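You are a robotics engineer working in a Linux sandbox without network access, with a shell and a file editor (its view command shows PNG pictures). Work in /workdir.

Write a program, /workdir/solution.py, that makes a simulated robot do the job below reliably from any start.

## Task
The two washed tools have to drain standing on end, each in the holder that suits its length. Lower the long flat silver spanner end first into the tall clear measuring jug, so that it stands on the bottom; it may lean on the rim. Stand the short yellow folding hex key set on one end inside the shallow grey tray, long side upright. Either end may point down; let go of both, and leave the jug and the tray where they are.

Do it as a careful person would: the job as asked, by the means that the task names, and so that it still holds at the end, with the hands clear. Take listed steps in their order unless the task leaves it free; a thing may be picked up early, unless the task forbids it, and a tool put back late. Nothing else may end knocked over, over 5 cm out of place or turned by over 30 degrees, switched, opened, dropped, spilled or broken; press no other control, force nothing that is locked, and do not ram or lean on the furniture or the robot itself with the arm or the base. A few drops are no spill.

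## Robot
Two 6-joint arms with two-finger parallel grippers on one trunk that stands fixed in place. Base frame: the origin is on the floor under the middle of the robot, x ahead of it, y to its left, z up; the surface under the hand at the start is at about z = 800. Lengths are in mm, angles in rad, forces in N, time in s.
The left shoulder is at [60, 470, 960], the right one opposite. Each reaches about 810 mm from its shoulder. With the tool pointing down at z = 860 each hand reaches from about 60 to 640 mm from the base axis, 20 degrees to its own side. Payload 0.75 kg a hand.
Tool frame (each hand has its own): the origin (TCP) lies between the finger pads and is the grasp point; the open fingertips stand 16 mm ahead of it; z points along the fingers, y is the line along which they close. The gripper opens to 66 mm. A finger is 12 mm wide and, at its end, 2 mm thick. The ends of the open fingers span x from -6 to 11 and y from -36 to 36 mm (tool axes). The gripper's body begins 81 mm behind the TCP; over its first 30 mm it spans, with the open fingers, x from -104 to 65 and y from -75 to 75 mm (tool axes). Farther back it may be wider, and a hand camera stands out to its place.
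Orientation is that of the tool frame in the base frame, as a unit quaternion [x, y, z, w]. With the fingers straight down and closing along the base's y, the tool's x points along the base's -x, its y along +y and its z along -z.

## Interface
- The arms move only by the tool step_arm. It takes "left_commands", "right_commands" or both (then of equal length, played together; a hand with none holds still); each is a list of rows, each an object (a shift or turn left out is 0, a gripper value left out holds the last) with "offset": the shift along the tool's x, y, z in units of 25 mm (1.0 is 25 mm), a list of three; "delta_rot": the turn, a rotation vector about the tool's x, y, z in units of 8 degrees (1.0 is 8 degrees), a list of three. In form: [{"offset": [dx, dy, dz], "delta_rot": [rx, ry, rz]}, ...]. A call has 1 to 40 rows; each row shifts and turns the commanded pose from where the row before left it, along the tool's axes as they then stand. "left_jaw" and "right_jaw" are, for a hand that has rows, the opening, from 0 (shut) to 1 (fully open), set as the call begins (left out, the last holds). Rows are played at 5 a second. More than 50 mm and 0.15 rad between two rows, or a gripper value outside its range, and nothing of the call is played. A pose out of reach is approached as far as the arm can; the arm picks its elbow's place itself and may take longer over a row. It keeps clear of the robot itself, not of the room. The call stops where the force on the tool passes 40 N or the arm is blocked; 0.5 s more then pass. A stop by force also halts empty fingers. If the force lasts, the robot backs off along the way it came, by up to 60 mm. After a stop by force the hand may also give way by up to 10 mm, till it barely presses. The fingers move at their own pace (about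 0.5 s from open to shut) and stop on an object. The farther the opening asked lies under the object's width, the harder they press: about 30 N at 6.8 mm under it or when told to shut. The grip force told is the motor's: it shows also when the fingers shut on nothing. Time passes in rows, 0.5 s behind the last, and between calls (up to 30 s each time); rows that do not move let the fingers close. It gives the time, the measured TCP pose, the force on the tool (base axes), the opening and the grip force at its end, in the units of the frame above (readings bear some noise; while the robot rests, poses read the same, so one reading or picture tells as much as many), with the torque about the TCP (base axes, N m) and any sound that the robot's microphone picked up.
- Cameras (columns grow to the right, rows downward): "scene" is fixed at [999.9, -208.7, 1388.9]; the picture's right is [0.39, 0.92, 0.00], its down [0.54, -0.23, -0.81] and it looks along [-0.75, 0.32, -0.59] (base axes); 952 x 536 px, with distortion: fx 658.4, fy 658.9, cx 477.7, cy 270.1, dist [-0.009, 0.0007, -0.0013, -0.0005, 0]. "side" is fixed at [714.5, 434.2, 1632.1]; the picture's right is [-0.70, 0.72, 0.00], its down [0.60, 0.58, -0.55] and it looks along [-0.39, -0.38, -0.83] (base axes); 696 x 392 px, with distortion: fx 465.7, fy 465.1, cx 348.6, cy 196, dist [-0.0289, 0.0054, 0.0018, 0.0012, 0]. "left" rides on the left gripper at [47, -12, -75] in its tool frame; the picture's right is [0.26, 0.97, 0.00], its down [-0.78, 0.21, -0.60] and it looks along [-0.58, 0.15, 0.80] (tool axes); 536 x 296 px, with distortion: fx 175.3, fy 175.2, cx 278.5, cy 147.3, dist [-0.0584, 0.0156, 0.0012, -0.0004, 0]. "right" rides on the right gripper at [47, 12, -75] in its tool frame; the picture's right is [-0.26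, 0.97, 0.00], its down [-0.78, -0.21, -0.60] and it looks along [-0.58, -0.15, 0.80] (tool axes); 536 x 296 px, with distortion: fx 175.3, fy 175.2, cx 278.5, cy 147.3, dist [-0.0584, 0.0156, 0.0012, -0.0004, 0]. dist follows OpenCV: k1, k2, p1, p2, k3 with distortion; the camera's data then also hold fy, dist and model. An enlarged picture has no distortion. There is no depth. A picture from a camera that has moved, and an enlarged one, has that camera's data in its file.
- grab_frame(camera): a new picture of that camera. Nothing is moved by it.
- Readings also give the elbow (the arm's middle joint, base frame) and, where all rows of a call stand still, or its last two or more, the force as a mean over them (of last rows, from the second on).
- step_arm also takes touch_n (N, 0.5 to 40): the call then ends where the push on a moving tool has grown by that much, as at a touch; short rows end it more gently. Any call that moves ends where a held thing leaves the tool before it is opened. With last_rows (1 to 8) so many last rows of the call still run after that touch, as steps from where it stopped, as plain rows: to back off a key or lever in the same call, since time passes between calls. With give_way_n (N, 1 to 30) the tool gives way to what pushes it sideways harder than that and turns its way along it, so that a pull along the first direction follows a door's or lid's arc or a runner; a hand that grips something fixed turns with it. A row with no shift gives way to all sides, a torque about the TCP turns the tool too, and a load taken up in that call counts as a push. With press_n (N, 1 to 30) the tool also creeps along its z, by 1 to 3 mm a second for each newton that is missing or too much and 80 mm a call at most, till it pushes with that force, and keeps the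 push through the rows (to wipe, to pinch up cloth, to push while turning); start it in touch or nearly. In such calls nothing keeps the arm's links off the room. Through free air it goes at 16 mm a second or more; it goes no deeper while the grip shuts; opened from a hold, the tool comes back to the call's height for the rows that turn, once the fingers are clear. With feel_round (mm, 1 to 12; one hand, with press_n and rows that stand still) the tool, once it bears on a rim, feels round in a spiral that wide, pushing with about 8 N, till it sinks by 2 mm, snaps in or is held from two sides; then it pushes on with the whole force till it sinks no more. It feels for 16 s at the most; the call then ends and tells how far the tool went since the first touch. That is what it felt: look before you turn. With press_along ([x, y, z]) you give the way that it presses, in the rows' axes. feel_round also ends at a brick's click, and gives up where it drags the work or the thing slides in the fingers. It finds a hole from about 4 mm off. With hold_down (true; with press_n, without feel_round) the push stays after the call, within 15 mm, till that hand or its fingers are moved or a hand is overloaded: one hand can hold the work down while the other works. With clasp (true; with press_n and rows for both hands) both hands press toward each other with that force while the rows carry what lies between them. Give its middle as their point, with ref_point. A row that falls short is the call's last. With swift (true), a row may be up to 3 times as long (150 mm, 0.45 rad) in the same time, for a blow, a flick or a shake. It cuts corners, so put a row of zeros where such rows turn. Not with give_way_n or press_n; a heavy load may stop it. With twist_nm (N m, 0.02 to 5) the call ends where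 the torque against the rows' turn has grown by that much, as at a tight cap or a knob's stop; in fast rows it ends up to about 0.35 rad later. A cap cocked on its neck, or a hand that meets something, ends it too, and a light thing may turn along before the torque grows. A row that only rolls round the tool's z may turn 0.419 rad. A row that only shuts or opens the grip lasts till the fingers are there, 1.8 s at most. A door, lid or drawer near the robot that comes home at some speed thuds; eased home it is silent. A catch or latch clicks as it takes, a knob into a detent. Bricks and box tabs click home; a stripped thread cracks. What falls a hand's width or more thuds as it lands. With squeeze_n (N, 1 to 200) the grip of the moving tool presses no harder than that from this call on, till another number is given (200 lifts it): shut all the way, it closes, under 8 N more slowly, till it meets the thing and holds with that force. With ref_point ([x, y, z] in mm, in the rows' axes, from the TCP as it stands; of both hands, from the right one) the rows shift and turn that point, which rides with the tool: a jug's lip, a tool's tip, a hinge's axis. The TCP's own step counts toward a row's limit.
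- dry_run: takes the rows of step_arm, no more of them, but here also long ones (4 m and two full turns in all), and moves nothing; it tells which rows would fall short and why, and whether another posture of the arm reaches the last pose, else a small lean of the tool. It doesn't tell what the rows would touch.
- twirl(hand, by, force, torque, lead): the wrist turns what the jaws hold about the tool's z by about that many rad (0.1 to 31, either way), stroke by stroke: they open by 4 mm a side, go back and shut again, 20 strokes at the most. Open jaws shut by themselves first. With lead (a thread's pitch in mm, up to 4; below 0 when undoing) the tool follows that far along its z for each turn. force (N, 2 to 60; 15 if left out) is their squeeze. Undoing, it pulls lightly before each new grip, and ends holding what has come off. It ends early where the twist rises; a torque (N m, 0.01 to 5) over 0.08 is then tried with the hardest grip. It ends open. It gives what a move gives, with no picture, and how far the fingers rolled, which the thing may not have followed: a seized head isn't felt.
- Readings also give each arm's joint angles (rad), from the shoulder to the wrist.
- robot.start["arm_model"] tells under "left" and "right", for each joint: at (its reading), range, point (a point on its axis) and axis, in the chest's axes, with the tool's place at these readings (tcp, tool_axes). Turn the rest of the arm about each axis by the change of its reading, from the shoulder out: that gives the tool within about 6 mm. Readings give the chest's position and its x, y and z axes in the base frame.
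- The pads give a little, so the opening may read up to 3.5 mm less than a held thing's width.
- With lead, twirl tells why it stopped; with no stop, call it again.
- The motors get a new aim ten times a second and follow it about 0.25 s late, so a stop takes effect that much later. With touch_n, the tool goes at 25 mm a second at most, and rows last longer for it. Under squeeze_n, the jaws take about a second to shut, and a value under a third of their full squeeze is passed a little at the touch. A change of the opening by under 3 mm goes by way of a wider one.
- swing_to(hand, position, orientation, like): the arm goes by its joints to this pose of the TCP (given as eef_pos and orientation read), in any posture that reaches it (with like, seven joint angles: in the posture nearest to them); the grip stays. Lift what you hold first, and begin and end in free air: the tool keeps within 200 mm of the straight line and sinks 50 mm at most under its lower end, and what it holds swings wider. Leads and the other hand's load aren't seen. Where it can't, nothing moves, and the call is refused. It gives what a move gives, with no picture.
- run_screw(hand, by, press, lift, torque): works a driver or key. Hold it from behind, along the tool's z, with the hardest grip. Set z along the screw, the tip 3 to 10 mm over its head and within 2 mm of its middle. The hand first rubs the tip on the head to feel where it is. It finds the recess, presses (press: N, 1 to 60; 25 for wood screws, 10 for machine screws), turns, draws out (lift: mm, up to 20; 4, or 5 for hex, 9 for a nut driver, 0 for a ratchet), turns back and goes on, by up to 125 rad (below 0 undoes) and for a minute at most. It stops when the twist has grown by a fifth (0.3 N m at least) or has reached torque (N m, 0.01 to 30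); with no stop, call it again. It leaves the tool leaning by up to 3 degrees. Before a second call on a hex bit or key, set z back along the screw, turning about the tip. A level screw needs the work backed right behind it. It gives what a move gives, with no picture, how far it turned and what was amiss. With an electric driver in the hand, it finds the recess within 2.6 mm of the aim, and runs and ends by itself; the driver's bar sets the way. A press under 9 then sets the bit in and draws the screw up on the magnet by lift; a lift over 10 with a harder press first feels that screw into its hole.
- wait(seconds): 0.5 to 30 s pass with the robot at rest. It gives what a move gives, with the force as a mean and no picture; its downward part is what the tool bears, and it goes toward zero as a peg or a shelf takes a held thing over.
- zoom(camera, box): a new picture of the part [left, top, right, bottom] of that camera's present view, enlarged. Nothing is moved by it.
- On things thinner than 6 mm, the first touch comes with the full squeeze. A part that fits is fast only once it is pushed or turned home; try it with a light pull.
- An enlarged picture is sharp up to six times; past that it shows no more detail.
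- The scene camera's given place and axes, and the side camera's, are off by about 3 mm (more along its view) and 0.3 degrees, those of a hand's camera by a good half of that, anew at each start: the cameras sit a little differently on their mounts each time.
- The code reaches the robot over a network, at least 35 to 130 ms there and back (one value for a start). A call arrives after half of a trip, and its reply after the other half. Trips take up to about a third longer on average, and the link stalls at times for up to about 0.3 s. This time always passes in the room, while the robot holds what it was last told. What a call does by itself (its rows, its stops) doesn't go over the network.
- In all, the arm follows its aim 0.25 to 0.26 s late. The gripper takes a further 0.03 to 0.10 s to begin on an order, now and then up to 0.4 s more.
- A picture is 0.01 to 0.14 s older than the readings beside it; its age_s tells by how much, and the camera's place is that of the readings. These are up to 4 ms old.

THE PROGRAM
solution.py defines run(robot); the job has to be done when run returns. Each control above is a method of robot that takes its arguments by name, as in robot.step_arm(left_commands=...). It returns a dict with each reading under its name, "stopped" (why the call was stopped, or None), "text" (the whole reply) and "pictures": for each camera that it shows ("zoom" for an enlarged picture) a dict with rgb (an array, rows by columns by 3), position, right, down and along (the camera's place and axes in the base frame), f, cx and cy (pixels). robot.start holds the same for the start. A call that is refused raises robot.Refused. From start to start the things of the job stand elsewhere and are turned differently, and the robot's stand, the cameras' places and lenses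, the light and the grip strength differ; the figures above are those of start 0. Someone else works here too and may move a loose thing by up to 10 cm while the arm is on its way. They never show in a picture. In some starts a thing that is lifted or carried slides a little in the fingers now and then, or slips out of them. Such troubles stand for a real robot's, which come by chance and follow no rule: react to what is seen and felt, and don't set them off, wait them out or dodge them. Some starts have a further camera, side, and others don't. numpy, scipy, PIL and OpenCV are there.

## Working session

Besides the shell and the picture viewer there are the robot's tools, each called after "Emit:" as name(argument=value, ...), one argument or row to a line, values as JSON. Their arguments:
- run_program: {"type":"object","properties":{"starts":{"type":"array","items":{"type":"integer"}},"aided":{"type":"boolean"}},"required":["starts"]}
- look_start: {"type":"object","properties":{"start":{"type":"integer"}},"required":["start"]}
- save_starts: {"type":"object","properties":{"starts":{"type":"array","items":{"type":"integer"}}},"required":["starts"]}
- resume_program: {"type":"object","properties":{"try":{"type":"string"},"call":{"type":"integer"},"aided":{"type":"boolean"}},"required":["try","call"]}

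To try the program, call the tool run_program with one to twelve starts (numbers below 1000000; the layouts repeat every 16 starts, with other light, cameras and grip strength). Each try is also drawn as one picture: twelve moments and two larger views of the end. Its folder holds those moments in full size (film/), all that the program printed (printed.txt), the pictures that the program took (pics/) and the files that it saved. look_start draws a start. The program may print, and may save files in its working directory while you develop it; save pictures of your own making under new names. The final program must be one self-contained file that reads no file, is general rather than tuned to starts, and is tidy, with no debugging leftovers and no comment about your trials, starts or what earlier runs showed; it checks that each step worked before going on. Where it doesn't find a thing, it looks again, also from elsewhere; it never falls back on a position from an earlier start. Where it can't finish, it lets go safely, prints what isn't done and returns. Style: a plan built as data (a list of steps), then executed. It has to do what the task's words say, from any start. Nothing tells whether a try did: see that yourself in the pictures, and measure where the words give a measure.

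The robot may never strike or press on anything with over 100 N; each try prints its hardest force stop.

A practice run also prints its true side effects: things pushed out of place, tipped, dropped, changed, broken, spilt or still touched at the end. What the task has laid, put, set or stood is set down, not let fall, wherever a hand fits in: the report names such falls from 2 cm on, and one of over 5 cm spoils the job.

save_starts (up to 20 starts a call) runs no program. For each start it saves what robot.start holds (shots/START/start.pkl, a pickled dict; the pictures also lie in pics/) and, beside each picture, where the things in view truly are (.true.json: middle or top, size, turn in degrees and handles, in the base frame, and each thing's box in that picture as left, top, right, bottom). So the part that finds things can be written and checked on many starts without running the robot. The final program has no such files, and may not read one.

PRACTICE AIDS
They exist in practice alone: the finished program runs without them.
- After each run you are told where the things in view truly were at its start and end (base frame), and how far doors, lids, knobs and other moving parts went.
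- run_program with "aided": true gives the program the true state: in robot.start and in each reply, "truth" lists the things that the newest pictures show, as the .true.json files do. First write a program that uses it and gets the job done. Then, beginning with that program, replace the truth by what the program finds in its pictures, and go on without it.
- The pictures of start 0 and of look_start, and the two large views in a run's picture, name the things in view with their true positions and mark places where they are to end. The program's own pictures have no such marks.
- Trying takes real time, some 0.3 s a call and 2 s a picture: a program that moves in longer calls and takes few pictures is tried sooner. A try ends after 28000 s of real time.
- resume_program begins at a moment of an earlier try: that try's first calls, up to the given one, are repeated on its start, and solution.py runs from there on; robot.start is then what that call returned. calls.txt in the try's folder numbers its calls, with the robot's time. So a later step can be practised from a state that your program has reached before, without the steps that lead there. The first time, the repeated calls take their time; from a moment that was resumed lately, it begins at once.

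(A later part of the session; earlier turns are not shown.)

Emit:
run_program(
  starts=[312,313,314,315,316,317,318,319,320,321],
)

```text
start 312: the program ran to its end; ended at 159 s after 91 calls; force stops 0; side effects: none; picture: runs/033_start312/film.png
truly, at the start (base frame, mm): spanner middle [403.0, -245.0, 805.0], turned 125.0 degrees; jug top [456.0, -7.0, 804.0], turned -11.0 degrees; hex key set middle [377.0, 261.0, 814.0], turned -164.0 degrees; clip tray top [380.0, 150.0, 804.0], turned -90.0 degrees; hose clips tray middle [380.0, 150.0, 822.0], turned -90.0 degrees; measuring jug middle [470.0, -10.0, 872.0], turned -11.0 degrees; loose bypass pump outlet elbow middle [503.0, 321.0, 851.0], turned to 0.0 degrees (shut 0.0, open -90.0); test front clamp lever middle [545.0, 50.0, 851.0], turned to 42.0 degrees (shut 0.0, open 42.0); test front clamp arm middle [587.0, 50.0, 845.0], turned to 80.0 degrees (shut 0.0, open 80.0); loose bypass pump inlet elbow middle [627.0, 321.0, 851.0], turned to 0.0 degrees (shut 0.0, open -90.0); bypass pump middle [565.0, 405.0, 847.0], turned -90.0 degrees; pressure switch pump middle [564.0, -341.0, 847.0], turned -90.0 degrees; loose switch pump outlet elbow middle [503.0, -414.0, 851.0], turned to 0.0 degrees (shut 0.0, open -90.0); red pump lead middle [639.0, -253.0, 806.0]; black pump lead middle [642.0, -247.0, 806.0]; long brass hose barb middle [496.0, -443.0, 851.0], turned 90.0 degrees
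truly, at the end (base frame, mm): spanner middle [464.0, 9.0, 900.0], turned 67.0 degrees; jug top [455.0, -10.0, 804.0], turned -11.0 degrees; hex key set middle [399.0, 144.0, 856.0], turned 137.0 degrees; clip tray top [380.0, 150.0, 804.0], turned -90.0 degrees; hose clips tray middle [380.0, 150.0, 822.0], turned -90.0 degrees
truly, parts that move: loose bypass pump outlet elbow turns from 0 (shut) to -90 (open) degrees: 0 at the start, 0 to 0 on the way, 0 at the end; test front clamp lever turns from 0 (shut) to 42 (open) degrees: 42 at the start, 42 to 42 on the way, 42 at the end; test front clamp arm turns from 0 (shut) to 80 (open) degrees: 80 at the start, 80 to 80 on the way, 80 at the end; loose bypass pump inlet elbow turns from 0 (shut) to -90 (open) degrees: 0 at the start, 0 to 0 on the way, 0 at the end; loose switch pump outlet elbow turns from 0 (shut) to -90 (open) degrees: 0 at the start, 0 to 0 on the way, 0 at the end; test rear clamp arm turns from 0 (shut) to 80 (open) degrees: 80 at the start, 80 to 80 on the way, 80 at the end; test rear clamp lever turns from 0 (shut) to 42 (open) degrees: 42 at the start, 42 to 42 on the way, 42 at the end; loose switch pump inlet elbow turns from 0 (shut) to -90 (open) degrees: 0 at the start, 0 to 0 on the way, 0 at the end
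Done: stand the spanner in the jug.
Done: stand the hex key set in the tray.

start 313: the program ran to its end; ended at 166 s after 98 calls; force stops 0; side effects: none; picture: runs/033_start313/film.png
truly, at the start (base frame, mm): spanner middle [376.0, -183.0, 805.0], turned 60.0 degrees; jug top [316.0, 9.0, 804.0], turned 2.0 degrees; hex key set middle [287.0, 370.0, 814.0], turned 73.0 degrees; clip tray top [494.0, 228.0, 804.0], turned 87.0 degrees; measuring jug middle [331.0, 9.0, 872.0], turned 2.0 degrees; loose bypass pump outlet elbow middle [503.0, 371.0, 851.0], turned to 0.0 degrees (shut 0.0, open -90.0); hose clips tray middle [494.0, 228.0, 822.0], turned 87.0 degrees; test front clamp lever middle [545.0, 100.0, 851.0], turned to 42.0 degrees (shut 0.0, open 42.0); bypass pump middle [565.0, 455.0, 847.0], turned -90.0 degrees; test front clamp arm middle [587.0, 100.0, 845.0], turned to 80.0 degrees (shut 0.0, open 80.0); loose bypass pump inlet elbow middle [627.0, 371.0, 851.0], turned to 0.0 degrees (shut 0.0, open -90.0); pressure switch pump middle [564.0, -291.0, 847.0], turned -90.0 degrees; loose bypass pump connector middle [673.0, 408.0, 807.0], turned -86.0 degrees; black pump lead middle [642.0, -197.0, 806.0]; red pump lead middle [639.0, -203.0, 806.0]; red pump lead middle [639.0, 532.0, 806.0]
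truly, at the end (base frame, mm): spanner middle [314.0, 28.0, 899.0], turned -72.0 degrees; jug top [316.0, 8.0, 804.0], turned 2.0 degrees; hex key set middle [505.0, 222.0, 856.0], turned 132.0 degrees; clip tray top [494.0, 228.0, 804.0], turned 87.0 degrees; measuring jug middle [331.0, 8.0, 872.0], turned 2.0 degrees
truly, parts that move: loose bypass pump outlet elbow turns from 0 (shut) to -90 (open) degrees: 0 at the start, 0 to 0 on the way, 0 at the end; test front clamp lever turns from 0 (shut) to 42 (open) degrees: 42 at the start, 42 to 42 on the way, 42 at the end; test front clamp arm turns from 0 (shut) to 80 (open) degrees: 80 at the start, 80 to 80 on the way, 80 at the end; loose bypass pump inlet elbow turns from 0 (shut) to -90 (open) degrees: 0 at the start, 0 to 0 on the way, 0 at the end; test rear clamp arm turns from 0 (shut) to 80 (open) degrees: 80 at the start, 80 to 80 on the way, 80 at the end; loose switch pump outlet elbow turns from 0 (shut) to -90 (open) degrees: 0 at the start, 0 to 0 on the way, 0 at the end; loose switch pump inlet elbow turns from 0 (shut) to -90 (open) degrees: 0 at the start, 0 to 0 on the way, 0 at the end; test rear clamp lever turns from 0 (shut) to 42 (open) degrees: 42 at the start, 42 to 42 on the way, 42 at the end
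spanner, reach for tool: the spanner seems to have been moved
Done: stand the spanner in the jug.
Done: stand the hex key set in the tray.

start 314: the program ran to its end; ended at 145 s after 85 calls; force stops 0; side effects: none; picture: runs/033_start314/film.png
truly, at the start (base frame, mm): spanner middle [392.0, -195.0, 805.0], turned -10.0 degrees; jug top [561.0, -51.0, 804.0], turned 77.0 degrees; hex key set middle [464.0, 355.0, 814.0], turned 6.0 degrees; clip tray top [589.0, 161.0, 804.0], turned 126.0 degrees; loose bypass pump outlet elbow middle [603.0, 321.0, 851.0], turned to 0.0 degrees (shut 0.0, open -90.0); measuring jug middle [564.0, -37.0, 872.0], turned 77.0 degrees; bypass pump middle [665.0, 405.0, 847.0], turned -90.0 degrees; hose clips tray middle [589.0, 161.0, 822.0], turned 126.0 degrees; loose bypass pump inlet elbow middle [727.0, 321.0, 851.0], turned to 0.0 degrees (shut 0.0, open -90.0); test front clamp lever middle [645.0, 50.0, 851.0], turned to 42.0 degrees (shut 0.0, open 42.0); loose bypass pump connector middle [773.0, 358.0, 807.0], turned -86.0 degrees; test front clamp arm middle [687.0, 50.0, 845.0], turned to 80.0 degrees (shut 0.0, open 80.0); red pump lead middle [739.0, 482.0, 806.0]; bay five pump connector middle [540.0, 649.0, 807.0], turned -13.0 degrees; black pump lead middle [742.0, 488.0, 806.0]; red pump lead middle [427.0, 671.0, 806.0]
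truly, at the end (base frame, mm): spanner middle [577.0, -48.0, 901.0], turned 3.0 degrees; jug top [557.0, -51.0, 804.0], turned 77.0 degrees; hex key set middle [596.0, 160.0, 856.0], turned 156.0 degrees; clip tray top [589.0, 161.0, 804.0], turned 126.0 degrees
truly, parts that move: loose bypass pump outlet elbow turns from 0 (shut) to -90 (open) degrees: 0 at the start, 0 to 0 on the way, 0 at the end; loose bypass pump inlet elbow turns from 0 (shut) to -90 (open) degrees: 0 at the start, 0 to 0 on the way, 0 at the end; test front clamp lever turns from 0 (shut) to 42 (open) degrees: 42 at the start, 42 to 42 on the way, 42 at the end; test front clamp arm turns from 0 (shut) to 80 (open) degrees: 80 at the start, 80 to 80 on the way, 80 at the end; loose switch pump outlet elbow turns from 0 (shut) to -90 (open) degrees: 0 at the start, 0 to 0 on the way, 0 at the end; loose switch pump inlet elbow turns from 0 (shut) to -90 (open) degrees: 0 at the start, 0 to 0 on the way, 0 at the end; test rear clamp arm turns from 0 (shut) to 80 (open) degrees: 80 at the start, 80 to 80 on the way, 80 at the end; test rear clamp lever turns from 0 (shut) to 42 (open) degrees: 42 at the start, 42 to 42 on the way, 42 at the end
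Done: stand the spanner in the jug.
Done: stand the hex key set in the tray.

start 315: the program ran to its end; ended at 289 s after 160 calls; force stops 0; side effects: none; picture: runs/033_start315/film.png
truly, at the start (base frame, mm): spanner middle [513.0, -274.0, 805.0], turned 74.0 degrees; jug top [451.0, -27.0, 804.0], turned 4.0 degrees; hex key set middle [543.0, 246.0, 814.0], turned 44.0 degrees; clip tray top [374.0, 147.0, 804.0], turned -112.0 degrees; measuring jug middle [466.0, -26.0, 872.0], turned 4.0 degrees; hose clips tray middle [374.0, 147.0, 822.0], turned -112.0 degrees; loose bypass pump outlet elbow middle [603.0, 271.0, 851.0], turned to 0.0 degrees (shut 0.0, open -90.0); test front clamp lever middle [645.0, 0.0, 851.0], turned to 42.0 degrees (shut 0.0, open 42.0); bypass pump middle [665.0, 355.0, 847.0], turned -90.0 degrees; test front clamp arm middle [687.0, 0.0, 845.0], turned to 80.0 degrees (shut 0.0, open 80.0); loose bypass pump inlet elbow middle [727.0, 271.0, 851.0], turned to 0.0 degrees (shut 0.0, open -90.0); pressure switch pump middle [664.0, -391.0, 847.0], turned -90.0 degrees
truly, at the end (base frame, mm): spanner middle [454.0, -9.0, 900.0], turned 81.0 degrees; jug top [451.0, -31.0, 804.0], turned 4.0 degrees; hex key set middle [382.0, 134.0, 856.0], turned 71.0 degrees; clip tray top [374.0, 147.0, 804.0], turned -112.0 degrees; hose clips tray middle [374.0, 147.0, 822.0], turned -112.0 degrees
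truly, parts that move: loose bypass pump outlet elbow turns from 0 (shut) to -90 (open) degrees: 0 at the start, 0 to 0 on the way, 0 at the end; test front clamp lever turns from 0 (shut) to 42 (open) degrees: 42 at the start, 42 to 42 on the way, 42 at the end; test front clamp arm turns from 0 (shut) to 80 (open) degrees: 80 at the start, 80 to 80 on the way, 80 at the end; loose bypass pump inlet elbow turns from 0 (shut) to -90 (open) degrees: 0 at the start, 0 to 0 on the way, 0 at the end; loose switch pump outlet elbow turns from 0 (shut) to -90 (open) degrees: 0 at the start, 0 to 0 on the way, 0 at the end; loose switch pump inlet elbow turns from 0 (shut) to -90 (open) degrees: 0 at the start, 0 to 0 on the way, 0 at the end; test rear clamp arm turns from 0 (shut) to 80 (open) degrees: 80 at the start, 80 to 80 on the way, 80 at the end; test rear clamp lever turns from 0 (shut) to 42 (open) degrees: 42 at the start, 42 to 42 on the way, 42 at the end
spanner, reach for tool: the spanner seems to have been moved
spanner, lift tool: the spanner is slipping in the fingers
spanner, lift tool: the spanner is slipping in the fingers
hex key set, carry to holder: stopped in row 8 (left hand): the held thing left the tool; the commanded pose is now the measured one
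Done: stand the spanner in the jug.
Done: stand the hex key set in the tray.

start 316: the program ran to its end; ended at 133 s after 85 calls; force stops 0; side effects: none; picture: runs/033_start316/film.png
truly, at the start (base frame, mm): spanner middle [440.0, -234.0, 805.0], turned -5.0 degrees; jug top [419.0, -55.0, 804.0], turned -16.0 degrees; hex key set middle [418.0, 375.0, 814.0], turned 113.0 degrees; clip tray top [485.0, 139.0, 804.0], turned -34.0 degrees; measuring jug middle [433.0, -59.0, 872.0], turned -16.0 degrees; hose clips tray middle [485.0, 139.0, 822.0], turned -34.0 degrees; loose bypass pump outlet elbow middle [503.0, 271.0, 851.0], turned to 0.0 degrees (shut 0.0, open -90.0); test front clamp lever middle [545.0, 0.0, 851.0], turned to 42.0 degrees (shut 0.0, open 42.0); test front clamp arm middle [587.0, 0.0, 845.0], turned to 80.0 degrees (shut 0.0, open 80.0); bypass pump middle [565.0, 355.0, 847.0], turned -90.0 degrees; loose bypass pump inlet elbow middle [627.0, 271.0, 851.0], turned to 0.0 degrees (shut 0.0, open -90.0)
truly, at the end (base frame, mm): spanner middle [436.0, -48.0, 899.0], turned -164.0 degrees; jug top [417.0, -55.0, 804.0], turned -16.0 degrees; hex key set middle [489.0, 142.0, 856.0], turned 17.0 degrees; clip tray top [485.0, 139.0, 804.0], turned -34.0 degrees
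truly, parts that move: loose bypass pump outlet elbow turns from 0 (shut) to -90 (open) degrees: 0 at the start, 0 to 0 on the way, 0 at the end; test front clamp lever turns from 0 (shut) to 42 (open) degrees: 42 at the start, 42 to 42 on the way, 42 at the end; test front clamp arm turns from 0 (shut) to 80 (open) degrees: 80 at the start, 80 to 80 on the way, 80 at the end; loose bypass pump inlet elbow turns from 0 (shut) to -90 (open) degrees: 0 at the start, 0 to 0 on the way, 0 at the end; loose switch pump outlet elbow turns from 0 (shut) to -90 (open) degrees: 0 at the start, 0 to 0 on the way, 0 at the end; loose switch pump inlet elbow turns from 0 (shut) to -90 (open) degrees: 0 at the start, 0 to 0 on the way, 0 at the end; test rear clamp arm turns from 0 (shut) to 80 (open) degrees: 80 at the start, 80 to 80 on the way, 80 at the end; test rear clamp lever turns from 0 (shut) to 42 (open) degrees: 42 at the start, 42 to 42 on the way, 42 at the end
Done: stand the spanner in the jug.
Done: stand the hex key set in the tray.

start 317: the program ran to its end; ended at 144 s after 86 calls; force stops 0; side effects: none; picture: runs/033_start317/film.png
truly, at the start (base frame, mm): spanner middle [354.0, -133.0, 805.0], turned -110.0 degrees; jug top [510.0, -13.0, 804.0], turned 4.0 degrees; hex key set middle [480.0, 209.0, 814.0], turned -168.0 degrees; clip tray top [334.0, 123.0, 804.0], turned 179.0 degrees; hose clips tray middle [334.0, 123.0, 822.0], turned 179.0 degrees; measuring jug middle [525.0, -12.0, 872.0], turned 4.0 degrees; loose bypass pump outlet elbow middle [553.0, 321.0, 851.0], turned to 0.0 degrees (shut 0.0, open -90.0); test front clamp lever middle [595.0, 50.0, 851.0], turned to 42.0 degrees (shut 0.0, open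 42.0); test front clamp arm middle [637.0, 50.0, 845.0], turned to 80.0 degrees (shut 0.0, open 80.0); bypass pump middle [615.0, 405.0, 847.0], turned -90.0 degrees; loose bypass pump inlet elbow middle [677.0, 321.0, 851.0], turned to 0.0 degrees (shut 0.0, open -90.0); pressure switch pump middle [614.0, -341.0, 847.0], turned -90.0 degrees; loose switch pump outlet elbow middle [553.0, -414.0, 851.0], turned to 0.0 degrees (shut 0.0, open -90.0); red pump lead middle [689.0, -253.0, 806.0]; black pump lead middle [692.0, -247.0, 806.0]; loose bypass pump connector middle [723.0, 358.0, 807.0], turned -86.0 degrees
truly, at the end (base frame, mm): spanner middle [524.0, 1.0, 900.0], turned 42.0 degrees; jug top [509.0, -14.0, 804.0], turned 5.0 degrees; hex key set middle [338.0, 121.0, 856.0], turned -17.0 degrees; clip tray top [334.0, 123.0, 804.0], turned 179.0 degrees; hose clips tray middle [334.0, 123.0, 822.0], turned 179.0 degrees
truly, parts that move: loose bypass pump outlet elbow turns from 0 (shut) to -90 (open) degrees: 0 at the start, 0 to 0 on the way, 0 at the end; test front clamp lever turns from 0 (shut) to 42 (open) degrees: 42 at the start, 42 to 42 on the way, 42 at the end; test front clamp arm turns from 0 (shut) to 80 (open) degrees: 80 at the start, 80 to 80 on the way, 80 at the end; loose bypass pump inlet elbow turns from 0 (shut) to -90 (open) degrees: 0 at the start, 0 to 0 on the way, 0 at the end; loose switch pump outlet elbow turns from 0 (shut) to -90 (open) degrees: 0 at the start, 0 to 0 on the way, 0 at the end; loose switch pump inlet elbow turns from 0 (shut) to -90 (open) degrees: 0 at the start, 0 to 0 on the way, 0 at the end; test rear clamp arm turns from 0 (shut) to 80 (open) degrees: 80 at the start, 80 to 80 on the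 way, 80 at the end; test rear clamp lever turns from 0 (shut) to 42 (open) degrees: 42 at the start, 42 to 42 on the way, 42 at the end
Done: stand the spanner in the jug.
Done: stand the hex key set in the tray.

start 318: the program ran to its end; ended at 156 s after 98 calls; force stops 0; side effects: none; picture: runs/033_start318/film.png
truly, at the start (base frame, mm): spanner middle [318.0, -200.0, 805.0], turned -126.0 degrees; jug top [519.0, -45.0, 804.0], turned 13.0 degrees; hex key set middle [492.0, 299.0, 814.0], turned 179.0 degrees; clip tray top [381.0, 144.0, 804.0], turned 96.0 degrees; measuring jug middle [533.0, -42.0, 872.0], turned 13.0 degrees; loose bypass pump outlet elbow middle [553.0, 321.0, 851.0], turned to 0.0 degrees (shut 0.0, open -90.0); hose clips tray middle [381.0, 144.0, 822.0], turned 96.0 degrees; bypass pump middle [615.0, 405.0, 847.0], turned -90.0 degrees; test front clamp lever middle [595.0, 50.0, 851.0], turned to 42.0 degrees (shut 0.0, open 42.0); loose bypass pump inlet elbow middle [677.0, 321.0, 851.0], turned to 0.0 degrees (shut 0.0, open -90.0); test front clamp arm middle [637.0, 50.0, 845.0], turned to 80.0 degrees (shut 0.0, open 80.0); pressure switch pump middle [614.0, -341.0, 847.0], turned -90.0 degrees; loose bypass pump connector middle [723.0, 358.0, 807.0], turned -86.0 degrees; loose switch pump outlet elbow middle [553.0, -414.0, 851.0], turned to 0.0 degrees (shut 0.0, open -90.0); red pump lead middle [689.0, 482.0, 806.0]; black pump lead middle [692.0, 488.0, 806.0]
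truly, at the end (base frame, mm): spanner middle [519.0, -26.0, 900.0], turned 97.0 degrees; jug top [519.0, -48.0, 804.0], turned 13.0 degrees; hex key set middle [380.0, 142.0, 856.0], turned -136.0 degrees; clip tray top [381.0, 144.0, 804.0], turned 96.0 degrees; hose clips tray middle [381.0, 144.0, 822.0], turned 96.0 degrees
truly, parts that move: loose bypass pump outlet elbow turns from 0 (shut) to -90 (open) degrees: 0 at the start, 0 to 0 on the way, -0 at the end; test front clamp lever turns from 0 (shut) to 42 (open) degrees: 42 at the start, 42 to 42 on the way, 42 at the end; loose bypass pump inlet elbow turns from 0 (shut) to -90 (open) degrees: 0 at the start, 0 to 0 on the way, 0 at the end; test front clamp arm turns from 0 (shut) to 80 (open) degrees: 80 at the start, 80 to 80 on the way, 80 at the end; loose switch pump outlet elbow turns from 0 (shut) to -90 (open) degrees: 0 at the start, 0 to 0 on the way, 0 at the end; loose switch pump inlet elbow turns from 0 (shut) to -90 (open) degrees: 0 at the start, 0 to 0 on the way, 0 at the end; test rear clamp arm turns from 0 (shut) to 80 (open) degrees: 80 at the start, 80 to 80 on the way, 80 at the end; test rear clamp lever turns from 0 (shut) to 42 (open) degrees: 42 at the start, 42 to 42 on the way, 42 at the end
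spanner, straddle tool: the spanner seems to have been moved
Done: stand the spanner in the jug.
Done: stand the hex key set in the tray.

start 319: the program ran to its end; ended at 168 s after 95 calls; force stops 0; side effects: none; picture: runs/033_start319/film.png
truly, at the start (base frame, mm): spanner middle [300.0, -171.0, 805.0], turned 90.0 degrees; jug top [484.0, 7.0, 804.0], turned 169.0 degrees; hex key set middle [280.0, 283.0, 814.0], turned -107.0 degrees; clip tray top [441.0, 159.0, 804.0], turned 87.0 degrees; measuring jug middle [470.0, 10.0, 872.0], turned 169.0 degrees; hose clips tray middle [441.0, 159.0, 822.0], turned 87.0 degrees; loose bypass pump outlet elbow middle [553.0, 321.0, 851.0], turned to 0.0 degrees (shut 0.0, open -90.0); bypass pump middle [615.0, 405.0, 847.0], turned -90.0 degrees; test front clamp lever middle [595.0, 50.0, 851.0], turned to 42.0 degrees (shut 0.0, open 42.0); loose bypass pump inlet elbow middle [677.0, 321.0, 851.0], turned to 0.0 degrees (shut 0.0, open -90.0); test front clamp arm middle [637.0, 50.0, 845.0], turned to 80.0 degrees (shut 0.0, open 80.0)
truly, at the end (base frame, mm): spanner middle [490.0, 22.0, 900.0], turned 64.0 degrees; jug top [482.0, 2.0, 804.0], turned 169.0 degrees; hex key set middle [447.0, 157.0, 856.0], turned 150.0 degrees; clip tray top [441.0, 159.0, 804.0], turned 87.0 degrees
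truly, parts that move: loose bypass pump outlet elbow turns from 0 (shut) to -90 (open) degrees: 0 at the start, 0 to 0 on the way, 0 at the end; test front clamp lever turns from 0 (shut) to 42 (open) degrees: 42 at the start, 42 to 42 on the way, 42 at the end; loose bypass pump inlet elbow turns from 0 (shut) to -90 (open) degrees: 0 at the start, 0 to 0 on the way, 0 at the end; test front clamp arm turns from 0 (shut) to 80 (open) degrees: 80 at the start, 80 to 80 on the way, 80 at the end; loose switch pump outlet elbow turns from 0 (shut) to -90 (open) degrees: 0 at the start, 0 to 0 on the way, 0 at the end; test rear clamp arm turns from 0 (shut) to 80 (open) degrees: 80 at the start, 80 to 80 on the way, 80 at the end; test rear clamp lever turns from 0 (shut) to 42 (open) degrees: 42 at the start, 42 to 42 on the way, 42 at the end
spanner, reach for tool: the spanner seems to have been moved
Done: stand the spanner in the jug.
Done: stand the hex key set in the tray.

start 320: the program ran to its end; ended at 279 s after 155 calls; force stops 0; side effects: none; picture: runs/033_start320/film.png
truly, at the start (base frame, mm): spanner middle [419.0, -162.0, 805.0], turned -169.0 degrees; jug top [458.0, 32.0, 804.0], turned 162.0 degrees; hex key set middle [470.0, 345.0, 814.0], turned 66.0 degrees; clip tray top [400.0, 196.0, 804.0], turned -87.0 degrees; measuring jug middle [444.0, 36.0, 872.0], turned 162.0 degrees; hose clips tray middle [400.0, 196.0, 822.0], turned -87.0 degrees; loose bypass pump outlet elbow middle [553.0, 371.0, 851.0], turned to 0.0 degrees (shut 0.0, open -90.0); test front clamp lever middle [595.0, 100.0, 851.0], turned to 42.0 degrees (shut 0.0, open 42.0); test front clamp arm middle [637.0, 100.0, 845.0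], turned to 80.0 degrees (shut 0.0, open 80.0); bypass pump middle [615.0, 455.0, 847.0], turned -90.0 degrees; loose bypass pump inlet elbow middle [677.0, 371.0, 851.0], turned to 0.0 degrees (shut 0.0, open -90.0); pressure switch pump middle [614.0, -291.0, 847.0], turned -90.0 degrees; loose switch pump outlet elbow middle [553.0, -364.0, 851.0], turned to 0.0 degrees (shut 0.0, open -90.0); long brass hose barb middle [546.0, -393.0, 851.0], turned 90.0 degrees; red pump lead middle [689.0, -203.0, 806.0]; black pump lead middle [692.0, -197.0, 806.0]
truly, at the end (base frame, mm): spanner middle [481.0, 20.0, 896.0], turned 177.0 degrees; jug top [457.0, 32.0, 804.0], turned 162.0 degrees; hex key set middle [421.0, 191.0, 856.0], turned 120.0 degrees; clip tray top [400.0, 196.0, 804.0], turned -87.0 degrees; hose clips tray middle [400.0, 196.0, 822.0], turned -87.0 degrees
truly, parts that move: loose bypass pump outlet elbow turns from 0 (shut) to -90 (open) degrees: 0 at the start, 0 to 0 on the way, 0 at the end; test front clamp lever turns from 0 (shut) to 42 (open) degrees: 42 at the start, 42 to 42 on the way, 42 at the end; test front clamp arm turns from 0 (shut) to 80 (open) degrees: 80 at the start, 80 to 80 on the way, 80 at the end; loose bypass pump inlet elbow turns from 0 (shut) to -90 (open) degrees: 0 at the start, 0 to 0 on the way, 0 at the end; loose switch pump outlet elbow turns from 0 (shut) to -90 (open) degrees: 0 at the start, 0 to 0 on the way, 0 at the end; loose switch pump inlet elbow turns from 0 (shut) to -90 (open) degrees: 0 at the start, 0 to 0 on the way, 0 at the end; test rear clamp arm turns from 0 (shut) to 80 (open) degrees: 80 at the start, 80 to 80 on the way, 80 at the end; test rear clamp lever turns from 0 (shut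) to 42 (open) degrees: 42 at the start, 42 to 42 on the way, 42 at the end
spanner, reach for tool: the spanner seems to have been moved
spanner, reach for tool: the spanner seems to have been moved
spanner, lift tool: stopped in row 7 (right hand): the held thing left the tool; the commanded pose is now the measured one
hex key set, lift tool: stopped in row 7 (left hand): the held thing left the tool; the commanded pose is now the measured one
Done: stand the spanner in the jug.
Done: stand the hex key set in the tray.

start 321: the program ran to its end; ended at 155 s after 91 calls; force stops 0; side effects: none; picture: runs/033_start321/film.png
truly, at the start (base frame, mm): spanner middle [416.0, -227.0, 805.0], turned -2.0 degrees; jug top [396.0, -20.0, 804.0], turned -177.0 degrees; hex key set middle [356.0, 390.0, 814.0], turned -62.0 degrees; clip tray top [315.0, 220.0, 804.0], turned 172.0 degrees; measuring jug middle [381.0, -21.0, 872.0], turned -177.0 degrees; hose clips tray middle [315.0, 220.0, 822.0], turned 172.0 degrees; loose bypass pump outlet elbow middle [553.0, 321.0, 851.0], turned to 0.0 degrees (shut 0.0, open -90.0); test front clamp lever middle [595.0, 50.0, 851.0], turned to 42.0 degrees (shut 0.0, open 42.0); bypass pump middle [615.0, 405.0, 847.0], turned -90.0 degrees; loose bypass pump inlet elbow middle [677.0, 321.0, 851.0], turned to 0.0 degrees (shut 0.0, open -90.0); test front clamp arm middle [637.0, 50.0, 845.0], turned to 80.0 degrees (shut 0.0, open 80.0); pressure switch pump middle [614.0, -341.0, 847.0], turned -90.0 degrees; loose switch pump outlet elbow middle [553.0, -414.0, 851.0], turned to 0.0 degrees (shut 0.0, open -90.0); loose bypass pump connector middle [723.0, 358.0, 807.0], turned -86.0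 degrees; black pump lead middle [692.0, -247.0, 806.0]; red pump lead middle [689.0, -253.0, 806.0]
truly, at the end (base frame, mm): spanner middle [405.0, -4.0, 899.0], turned -112.0 degrees; jug top [395.0, -22.0, 804.0], turned -177.0 degrees; hex key set middle [320.0, 219.0, 856.0], turned -105.0 degrees; clip tray top [315.0, 220.0, 804.0], turned 172.0 degrees; hose clips tray middle [315.0, 220.0, 822.0], turned 172.0 degrees; measuring jug middle [381.0, -22.0, 872.0], turned -177.0 degrees
truly, parts that move: loose bypass pump outlet elbow turns from 0 (shut) to -90 (open) degrees: 0 at the start, 0 to 0 on the way, 0 at the end; test front clamp lever turns from 0 (shut) to 42 (open) degrees: 42 at the start, 42 to 42 on the way, 42 at the end; loose bypass pump inlet elbow turns from 0 (shut) to -90 (open) degrees: 0 at the start, 0 to 0 on the way, 0 at the end; test front clamp arm turns from 0 (shut) to 80 (open) degrees: 80 at the start, 80 to 80 on the way, 80 at the end; loose switch pump outlet elbow turns from 0 (shut) to -90 (open) degrees: 0 at the start, 0 to 0 on the way, 0 at the end; loose switch pump inlet elbow turns from 0 (shut) to -90 (open) degrees: 0 at the start, 0 to 0 on the way, 0 at the end; test rear clamp arm turns from 0 (shut) to 80 (open) degrees: 80 at the start, 80 to 80 on the way, 80 at the end; test rear clamp lever turns from 0 (shut) to 42 (open) degrees: 42 at the start, 42 to 42 on the way, 42 at the end
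Done: stand the spanner in the jug.
Done: stand the hex key set in the tray.
```

```bash
cd /workdir && md5sum solution.py dev/final_v2.py && wc -l solution.py && python -c "import ast;ast.parse(open('solution.py').read());print('ok')" && ls runs | tail -12 && grep -n "open(\|pickle\|truth\|imwrite\|\.save(" solution.py | head
```

```text
90c8afc50ce6ebb61724987ca6aeecd3  solution.py
90c8afc50ce6ebb61724987ca6aeecd3  dev/final_v2.py
1522 solution.py
ok
032_start138
032_start145
033_start312
033_start313
033_start314
033_start315
033_start316
033_start317
033_start318
033_start319
033_start320
033_start321
```

View /workdir/runs/033_start320/film.png

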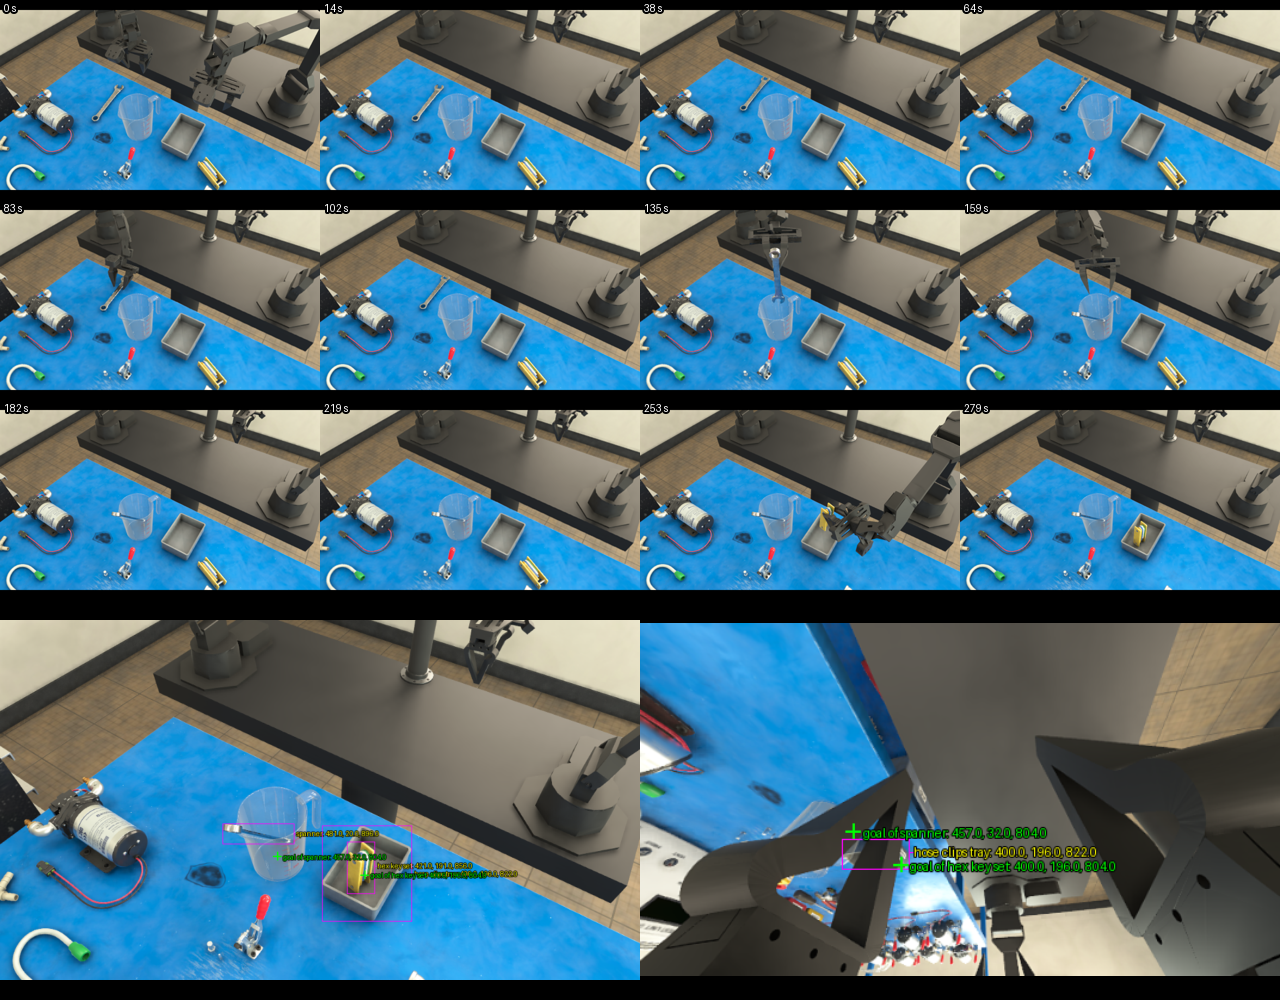

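View /workdir/runs/033_start315/film.png

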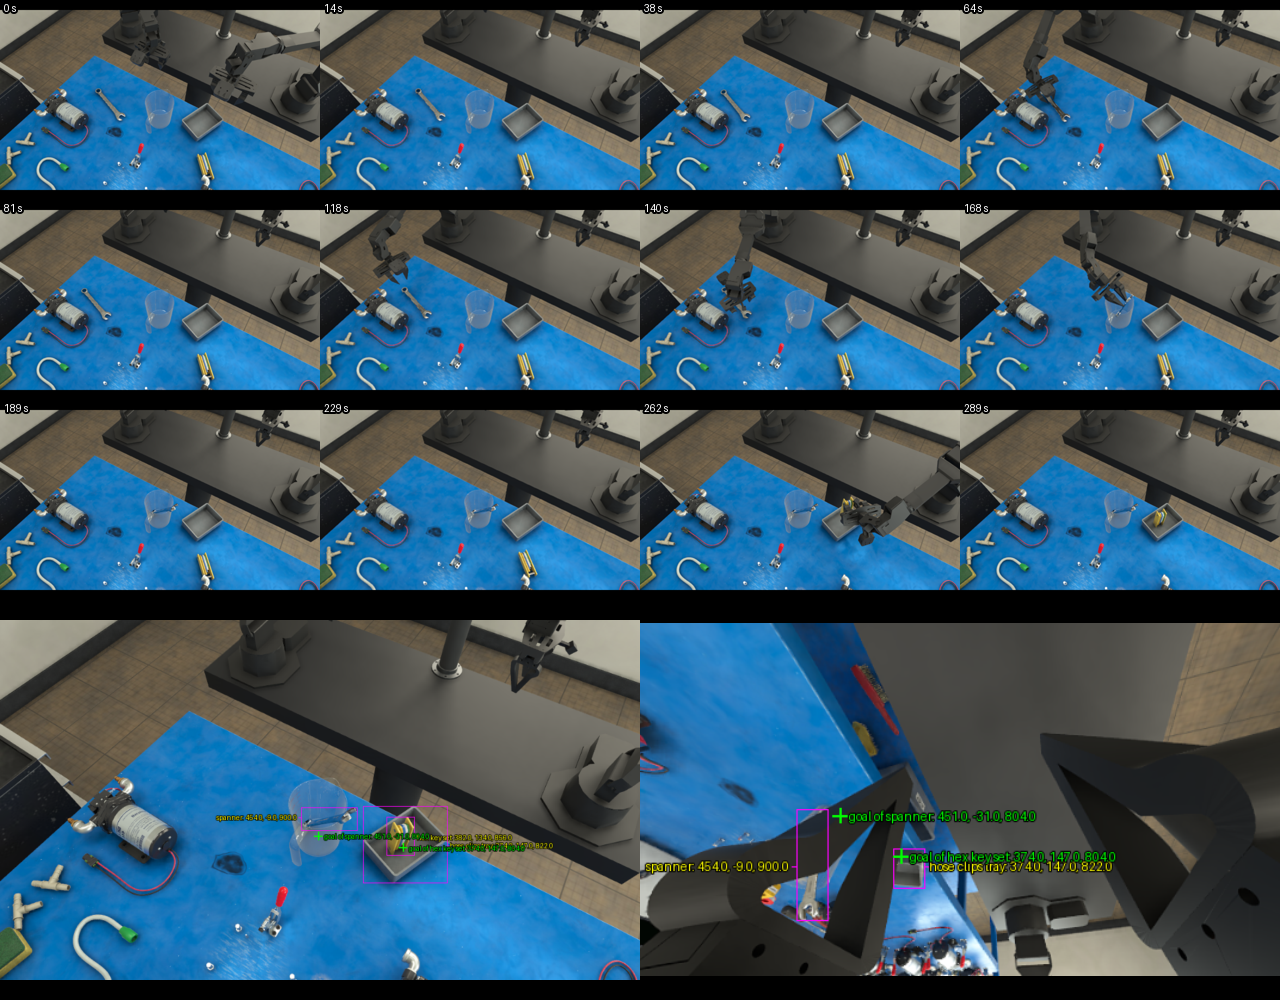

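```bash
cd /workdir && ls runs/033_start320 runs/033_start320/film && ls runs/033_start320/pics | tail -12 && for s in 312 313 314 315 316 317 318 319 320 321; do echo "== $s"; tail -12 runs/033_start$s/printed.txt; done
```

```text
runs/033_start320:
calls.txt
film
film.png
pics
printed.txt
solution.py

runs/033_start320/film:
00_0s.png
01_14s.png
02_38s.png
03_64s.png
04_83s.png
05_102s.png
06_135s.png
07_159s.png
08_182s.png
09_219s.png
10_253s.png
11_279s.png
166_left.json
166_left.png
168_left.json
168_left.png
173_left.json
173_left.png
179_scene.json
179_scene.png
180_side.json
180_side.png
181_zoom.json
181_zoom.png
== 312
Done: stand the spanner in the jug.
Done: stand the hex key set in the tray.
== 313
spanner, reach for tool: the spanner seems to have been moved
Done: stand the spanner in the jug.
Done: stand the hex key set in the tray.
== 314
Done: stand the spanner in the jug.
Done: stand the hex key set in the tray.
== 315
spanner, reach for tool: the spanner seems to have been moved
spanner, lift tool: the spanner is slipping in the fingers
spanner, lift tool: the spanner is slipping in the fingers
hex key set, carry to holder: stopped in row 8 (left hand): the held thing left the tool; the commanded pose is now the measured one
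Done: stand the spanner in the jug.
Done: stand the hex key set in the tray.
== 316
Done: stand the spanner in the jug.
Done: stand the hex key set in the tray.
== 317
Done: stand the spanner in the jug.
Done: stand the hex key set in the tray.
== 318
spanner, straddle tool: the spanner seems to have been moved
Done: stand the spanner in the jug.
Done: stand the hex key set in the tray.
== 319
spanner, reach for tool: the spanner seems to have been moved
Done: stand the spanner in the jug.
Done: stand the hex key set in the tray.
== 320
spanner, reach for tool: the spanner seems to have been moved
spanner, reach for tool: the spanner seems to have been moved
spanner, lift tool: stopped in row 7 (right hand): the held thing left the tool; the commanded pose is now the measured one
hex key set, lift tool: stopped in row 7 (left hand): the held thing left the tool; the commanded pose is now the measured one
Done: stand the spanner in the jug.
Done: stand the hex key set in the tray.
== 321
Done: stand the spanner in the jug.
Done: stand the hex key set in the tray.
```

```bash
cd /workdir && cmp solution.py runs/033_start320/solution.py && echo same && python - <<'E'
import glob, cv2, numpy as np
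tiles=[]
for s in range(312,322):
    f=sorted(glob.glob(f'runs/033_start{s}/pics/*_side.png'))
    if not f:
        print(s,'no side'); f=sorted(glob.glob(f'runs/033_start{s}/pics/*_scene.png'))
    im=cv2.imread(f[-1]); print(s,f[-1],im.shape)
    h,w=im.shape[:2]
    c=im[int(h*.15):int(h*.85), int(w*.28):int(w*.72)]
    c=cv2.resize(c,(460,412),interpolation=cv2.INTER_CUBIC)
    cv2.putText(c,str(s),(5,22),0,.8,(0,0,255),2)
    tiles.append(c)
tiles+= [np.zeros_like(tiles[0])]*2
cv2.imwrite('dev/final_side_sheet.png',np.vstack([np.hstack(tiles[i:i+4]) for i in (0,4,8)]))
E
```

```text
same
312 runs/033_start312/pics/107_side.png (392, 696, 3)
313 runs/033_start313/pics/116_side.png (392, 696, 3)
314 runs/033_start314/pics/101_side.png (392, 696, 3)
315 runs/033_start315/pics/185_side.png (392, 696, 3)
316 runs/033_start316/pics/100_side.png (392, 696, 3)
317 runs/033_start317/pics/102_side.png (392, 696, 3)
318 runs/033_start318/pics/115_side.png (392, 696, 3)
319 runs/033_start319/pics/113_side.png (392, 696, 3)
320 runs/033_start320/pics/180_side.png (392, 696, 3)
321 runs/033_start321/pics/108_side.png (392, 696, 3)
```

View /workdir/dev/final_side_sheet.png

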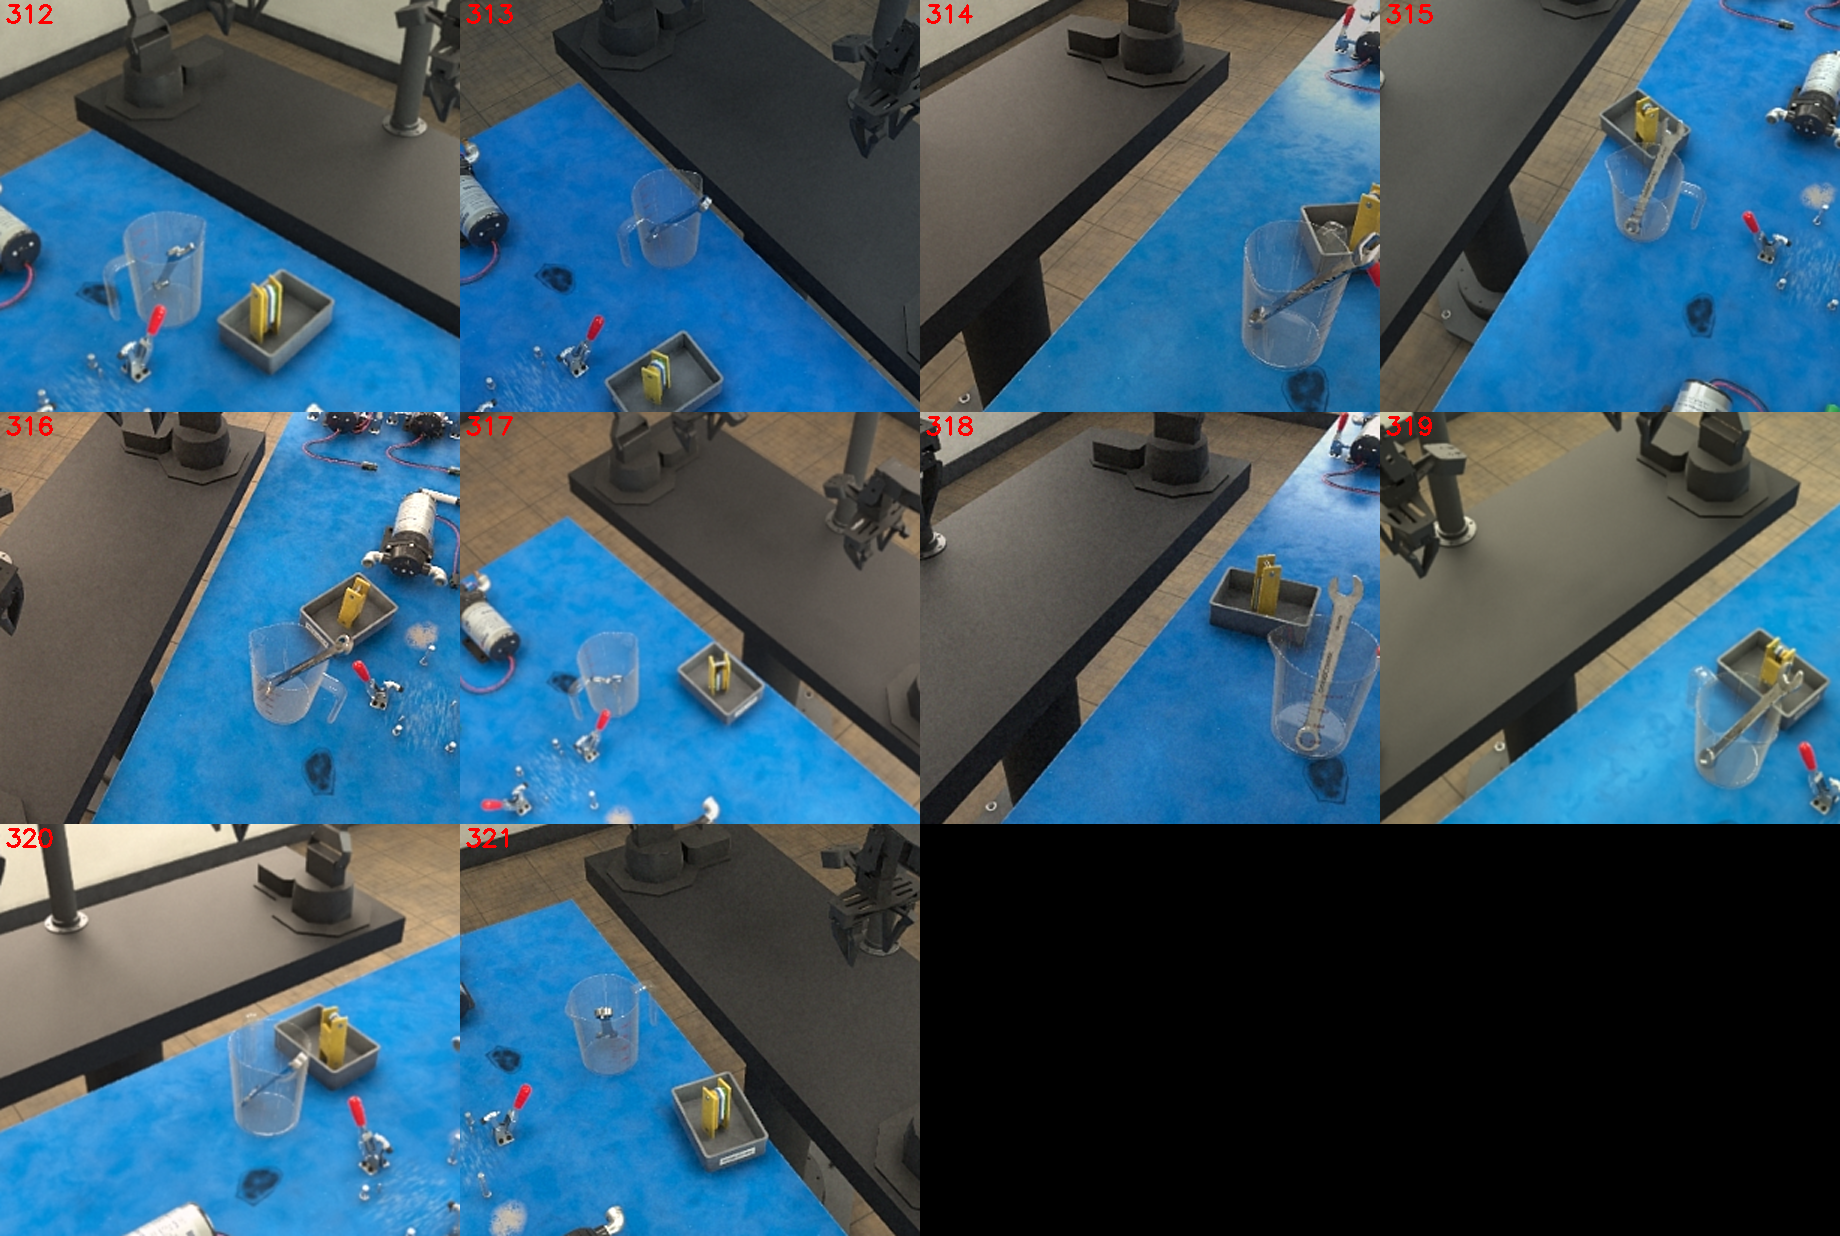

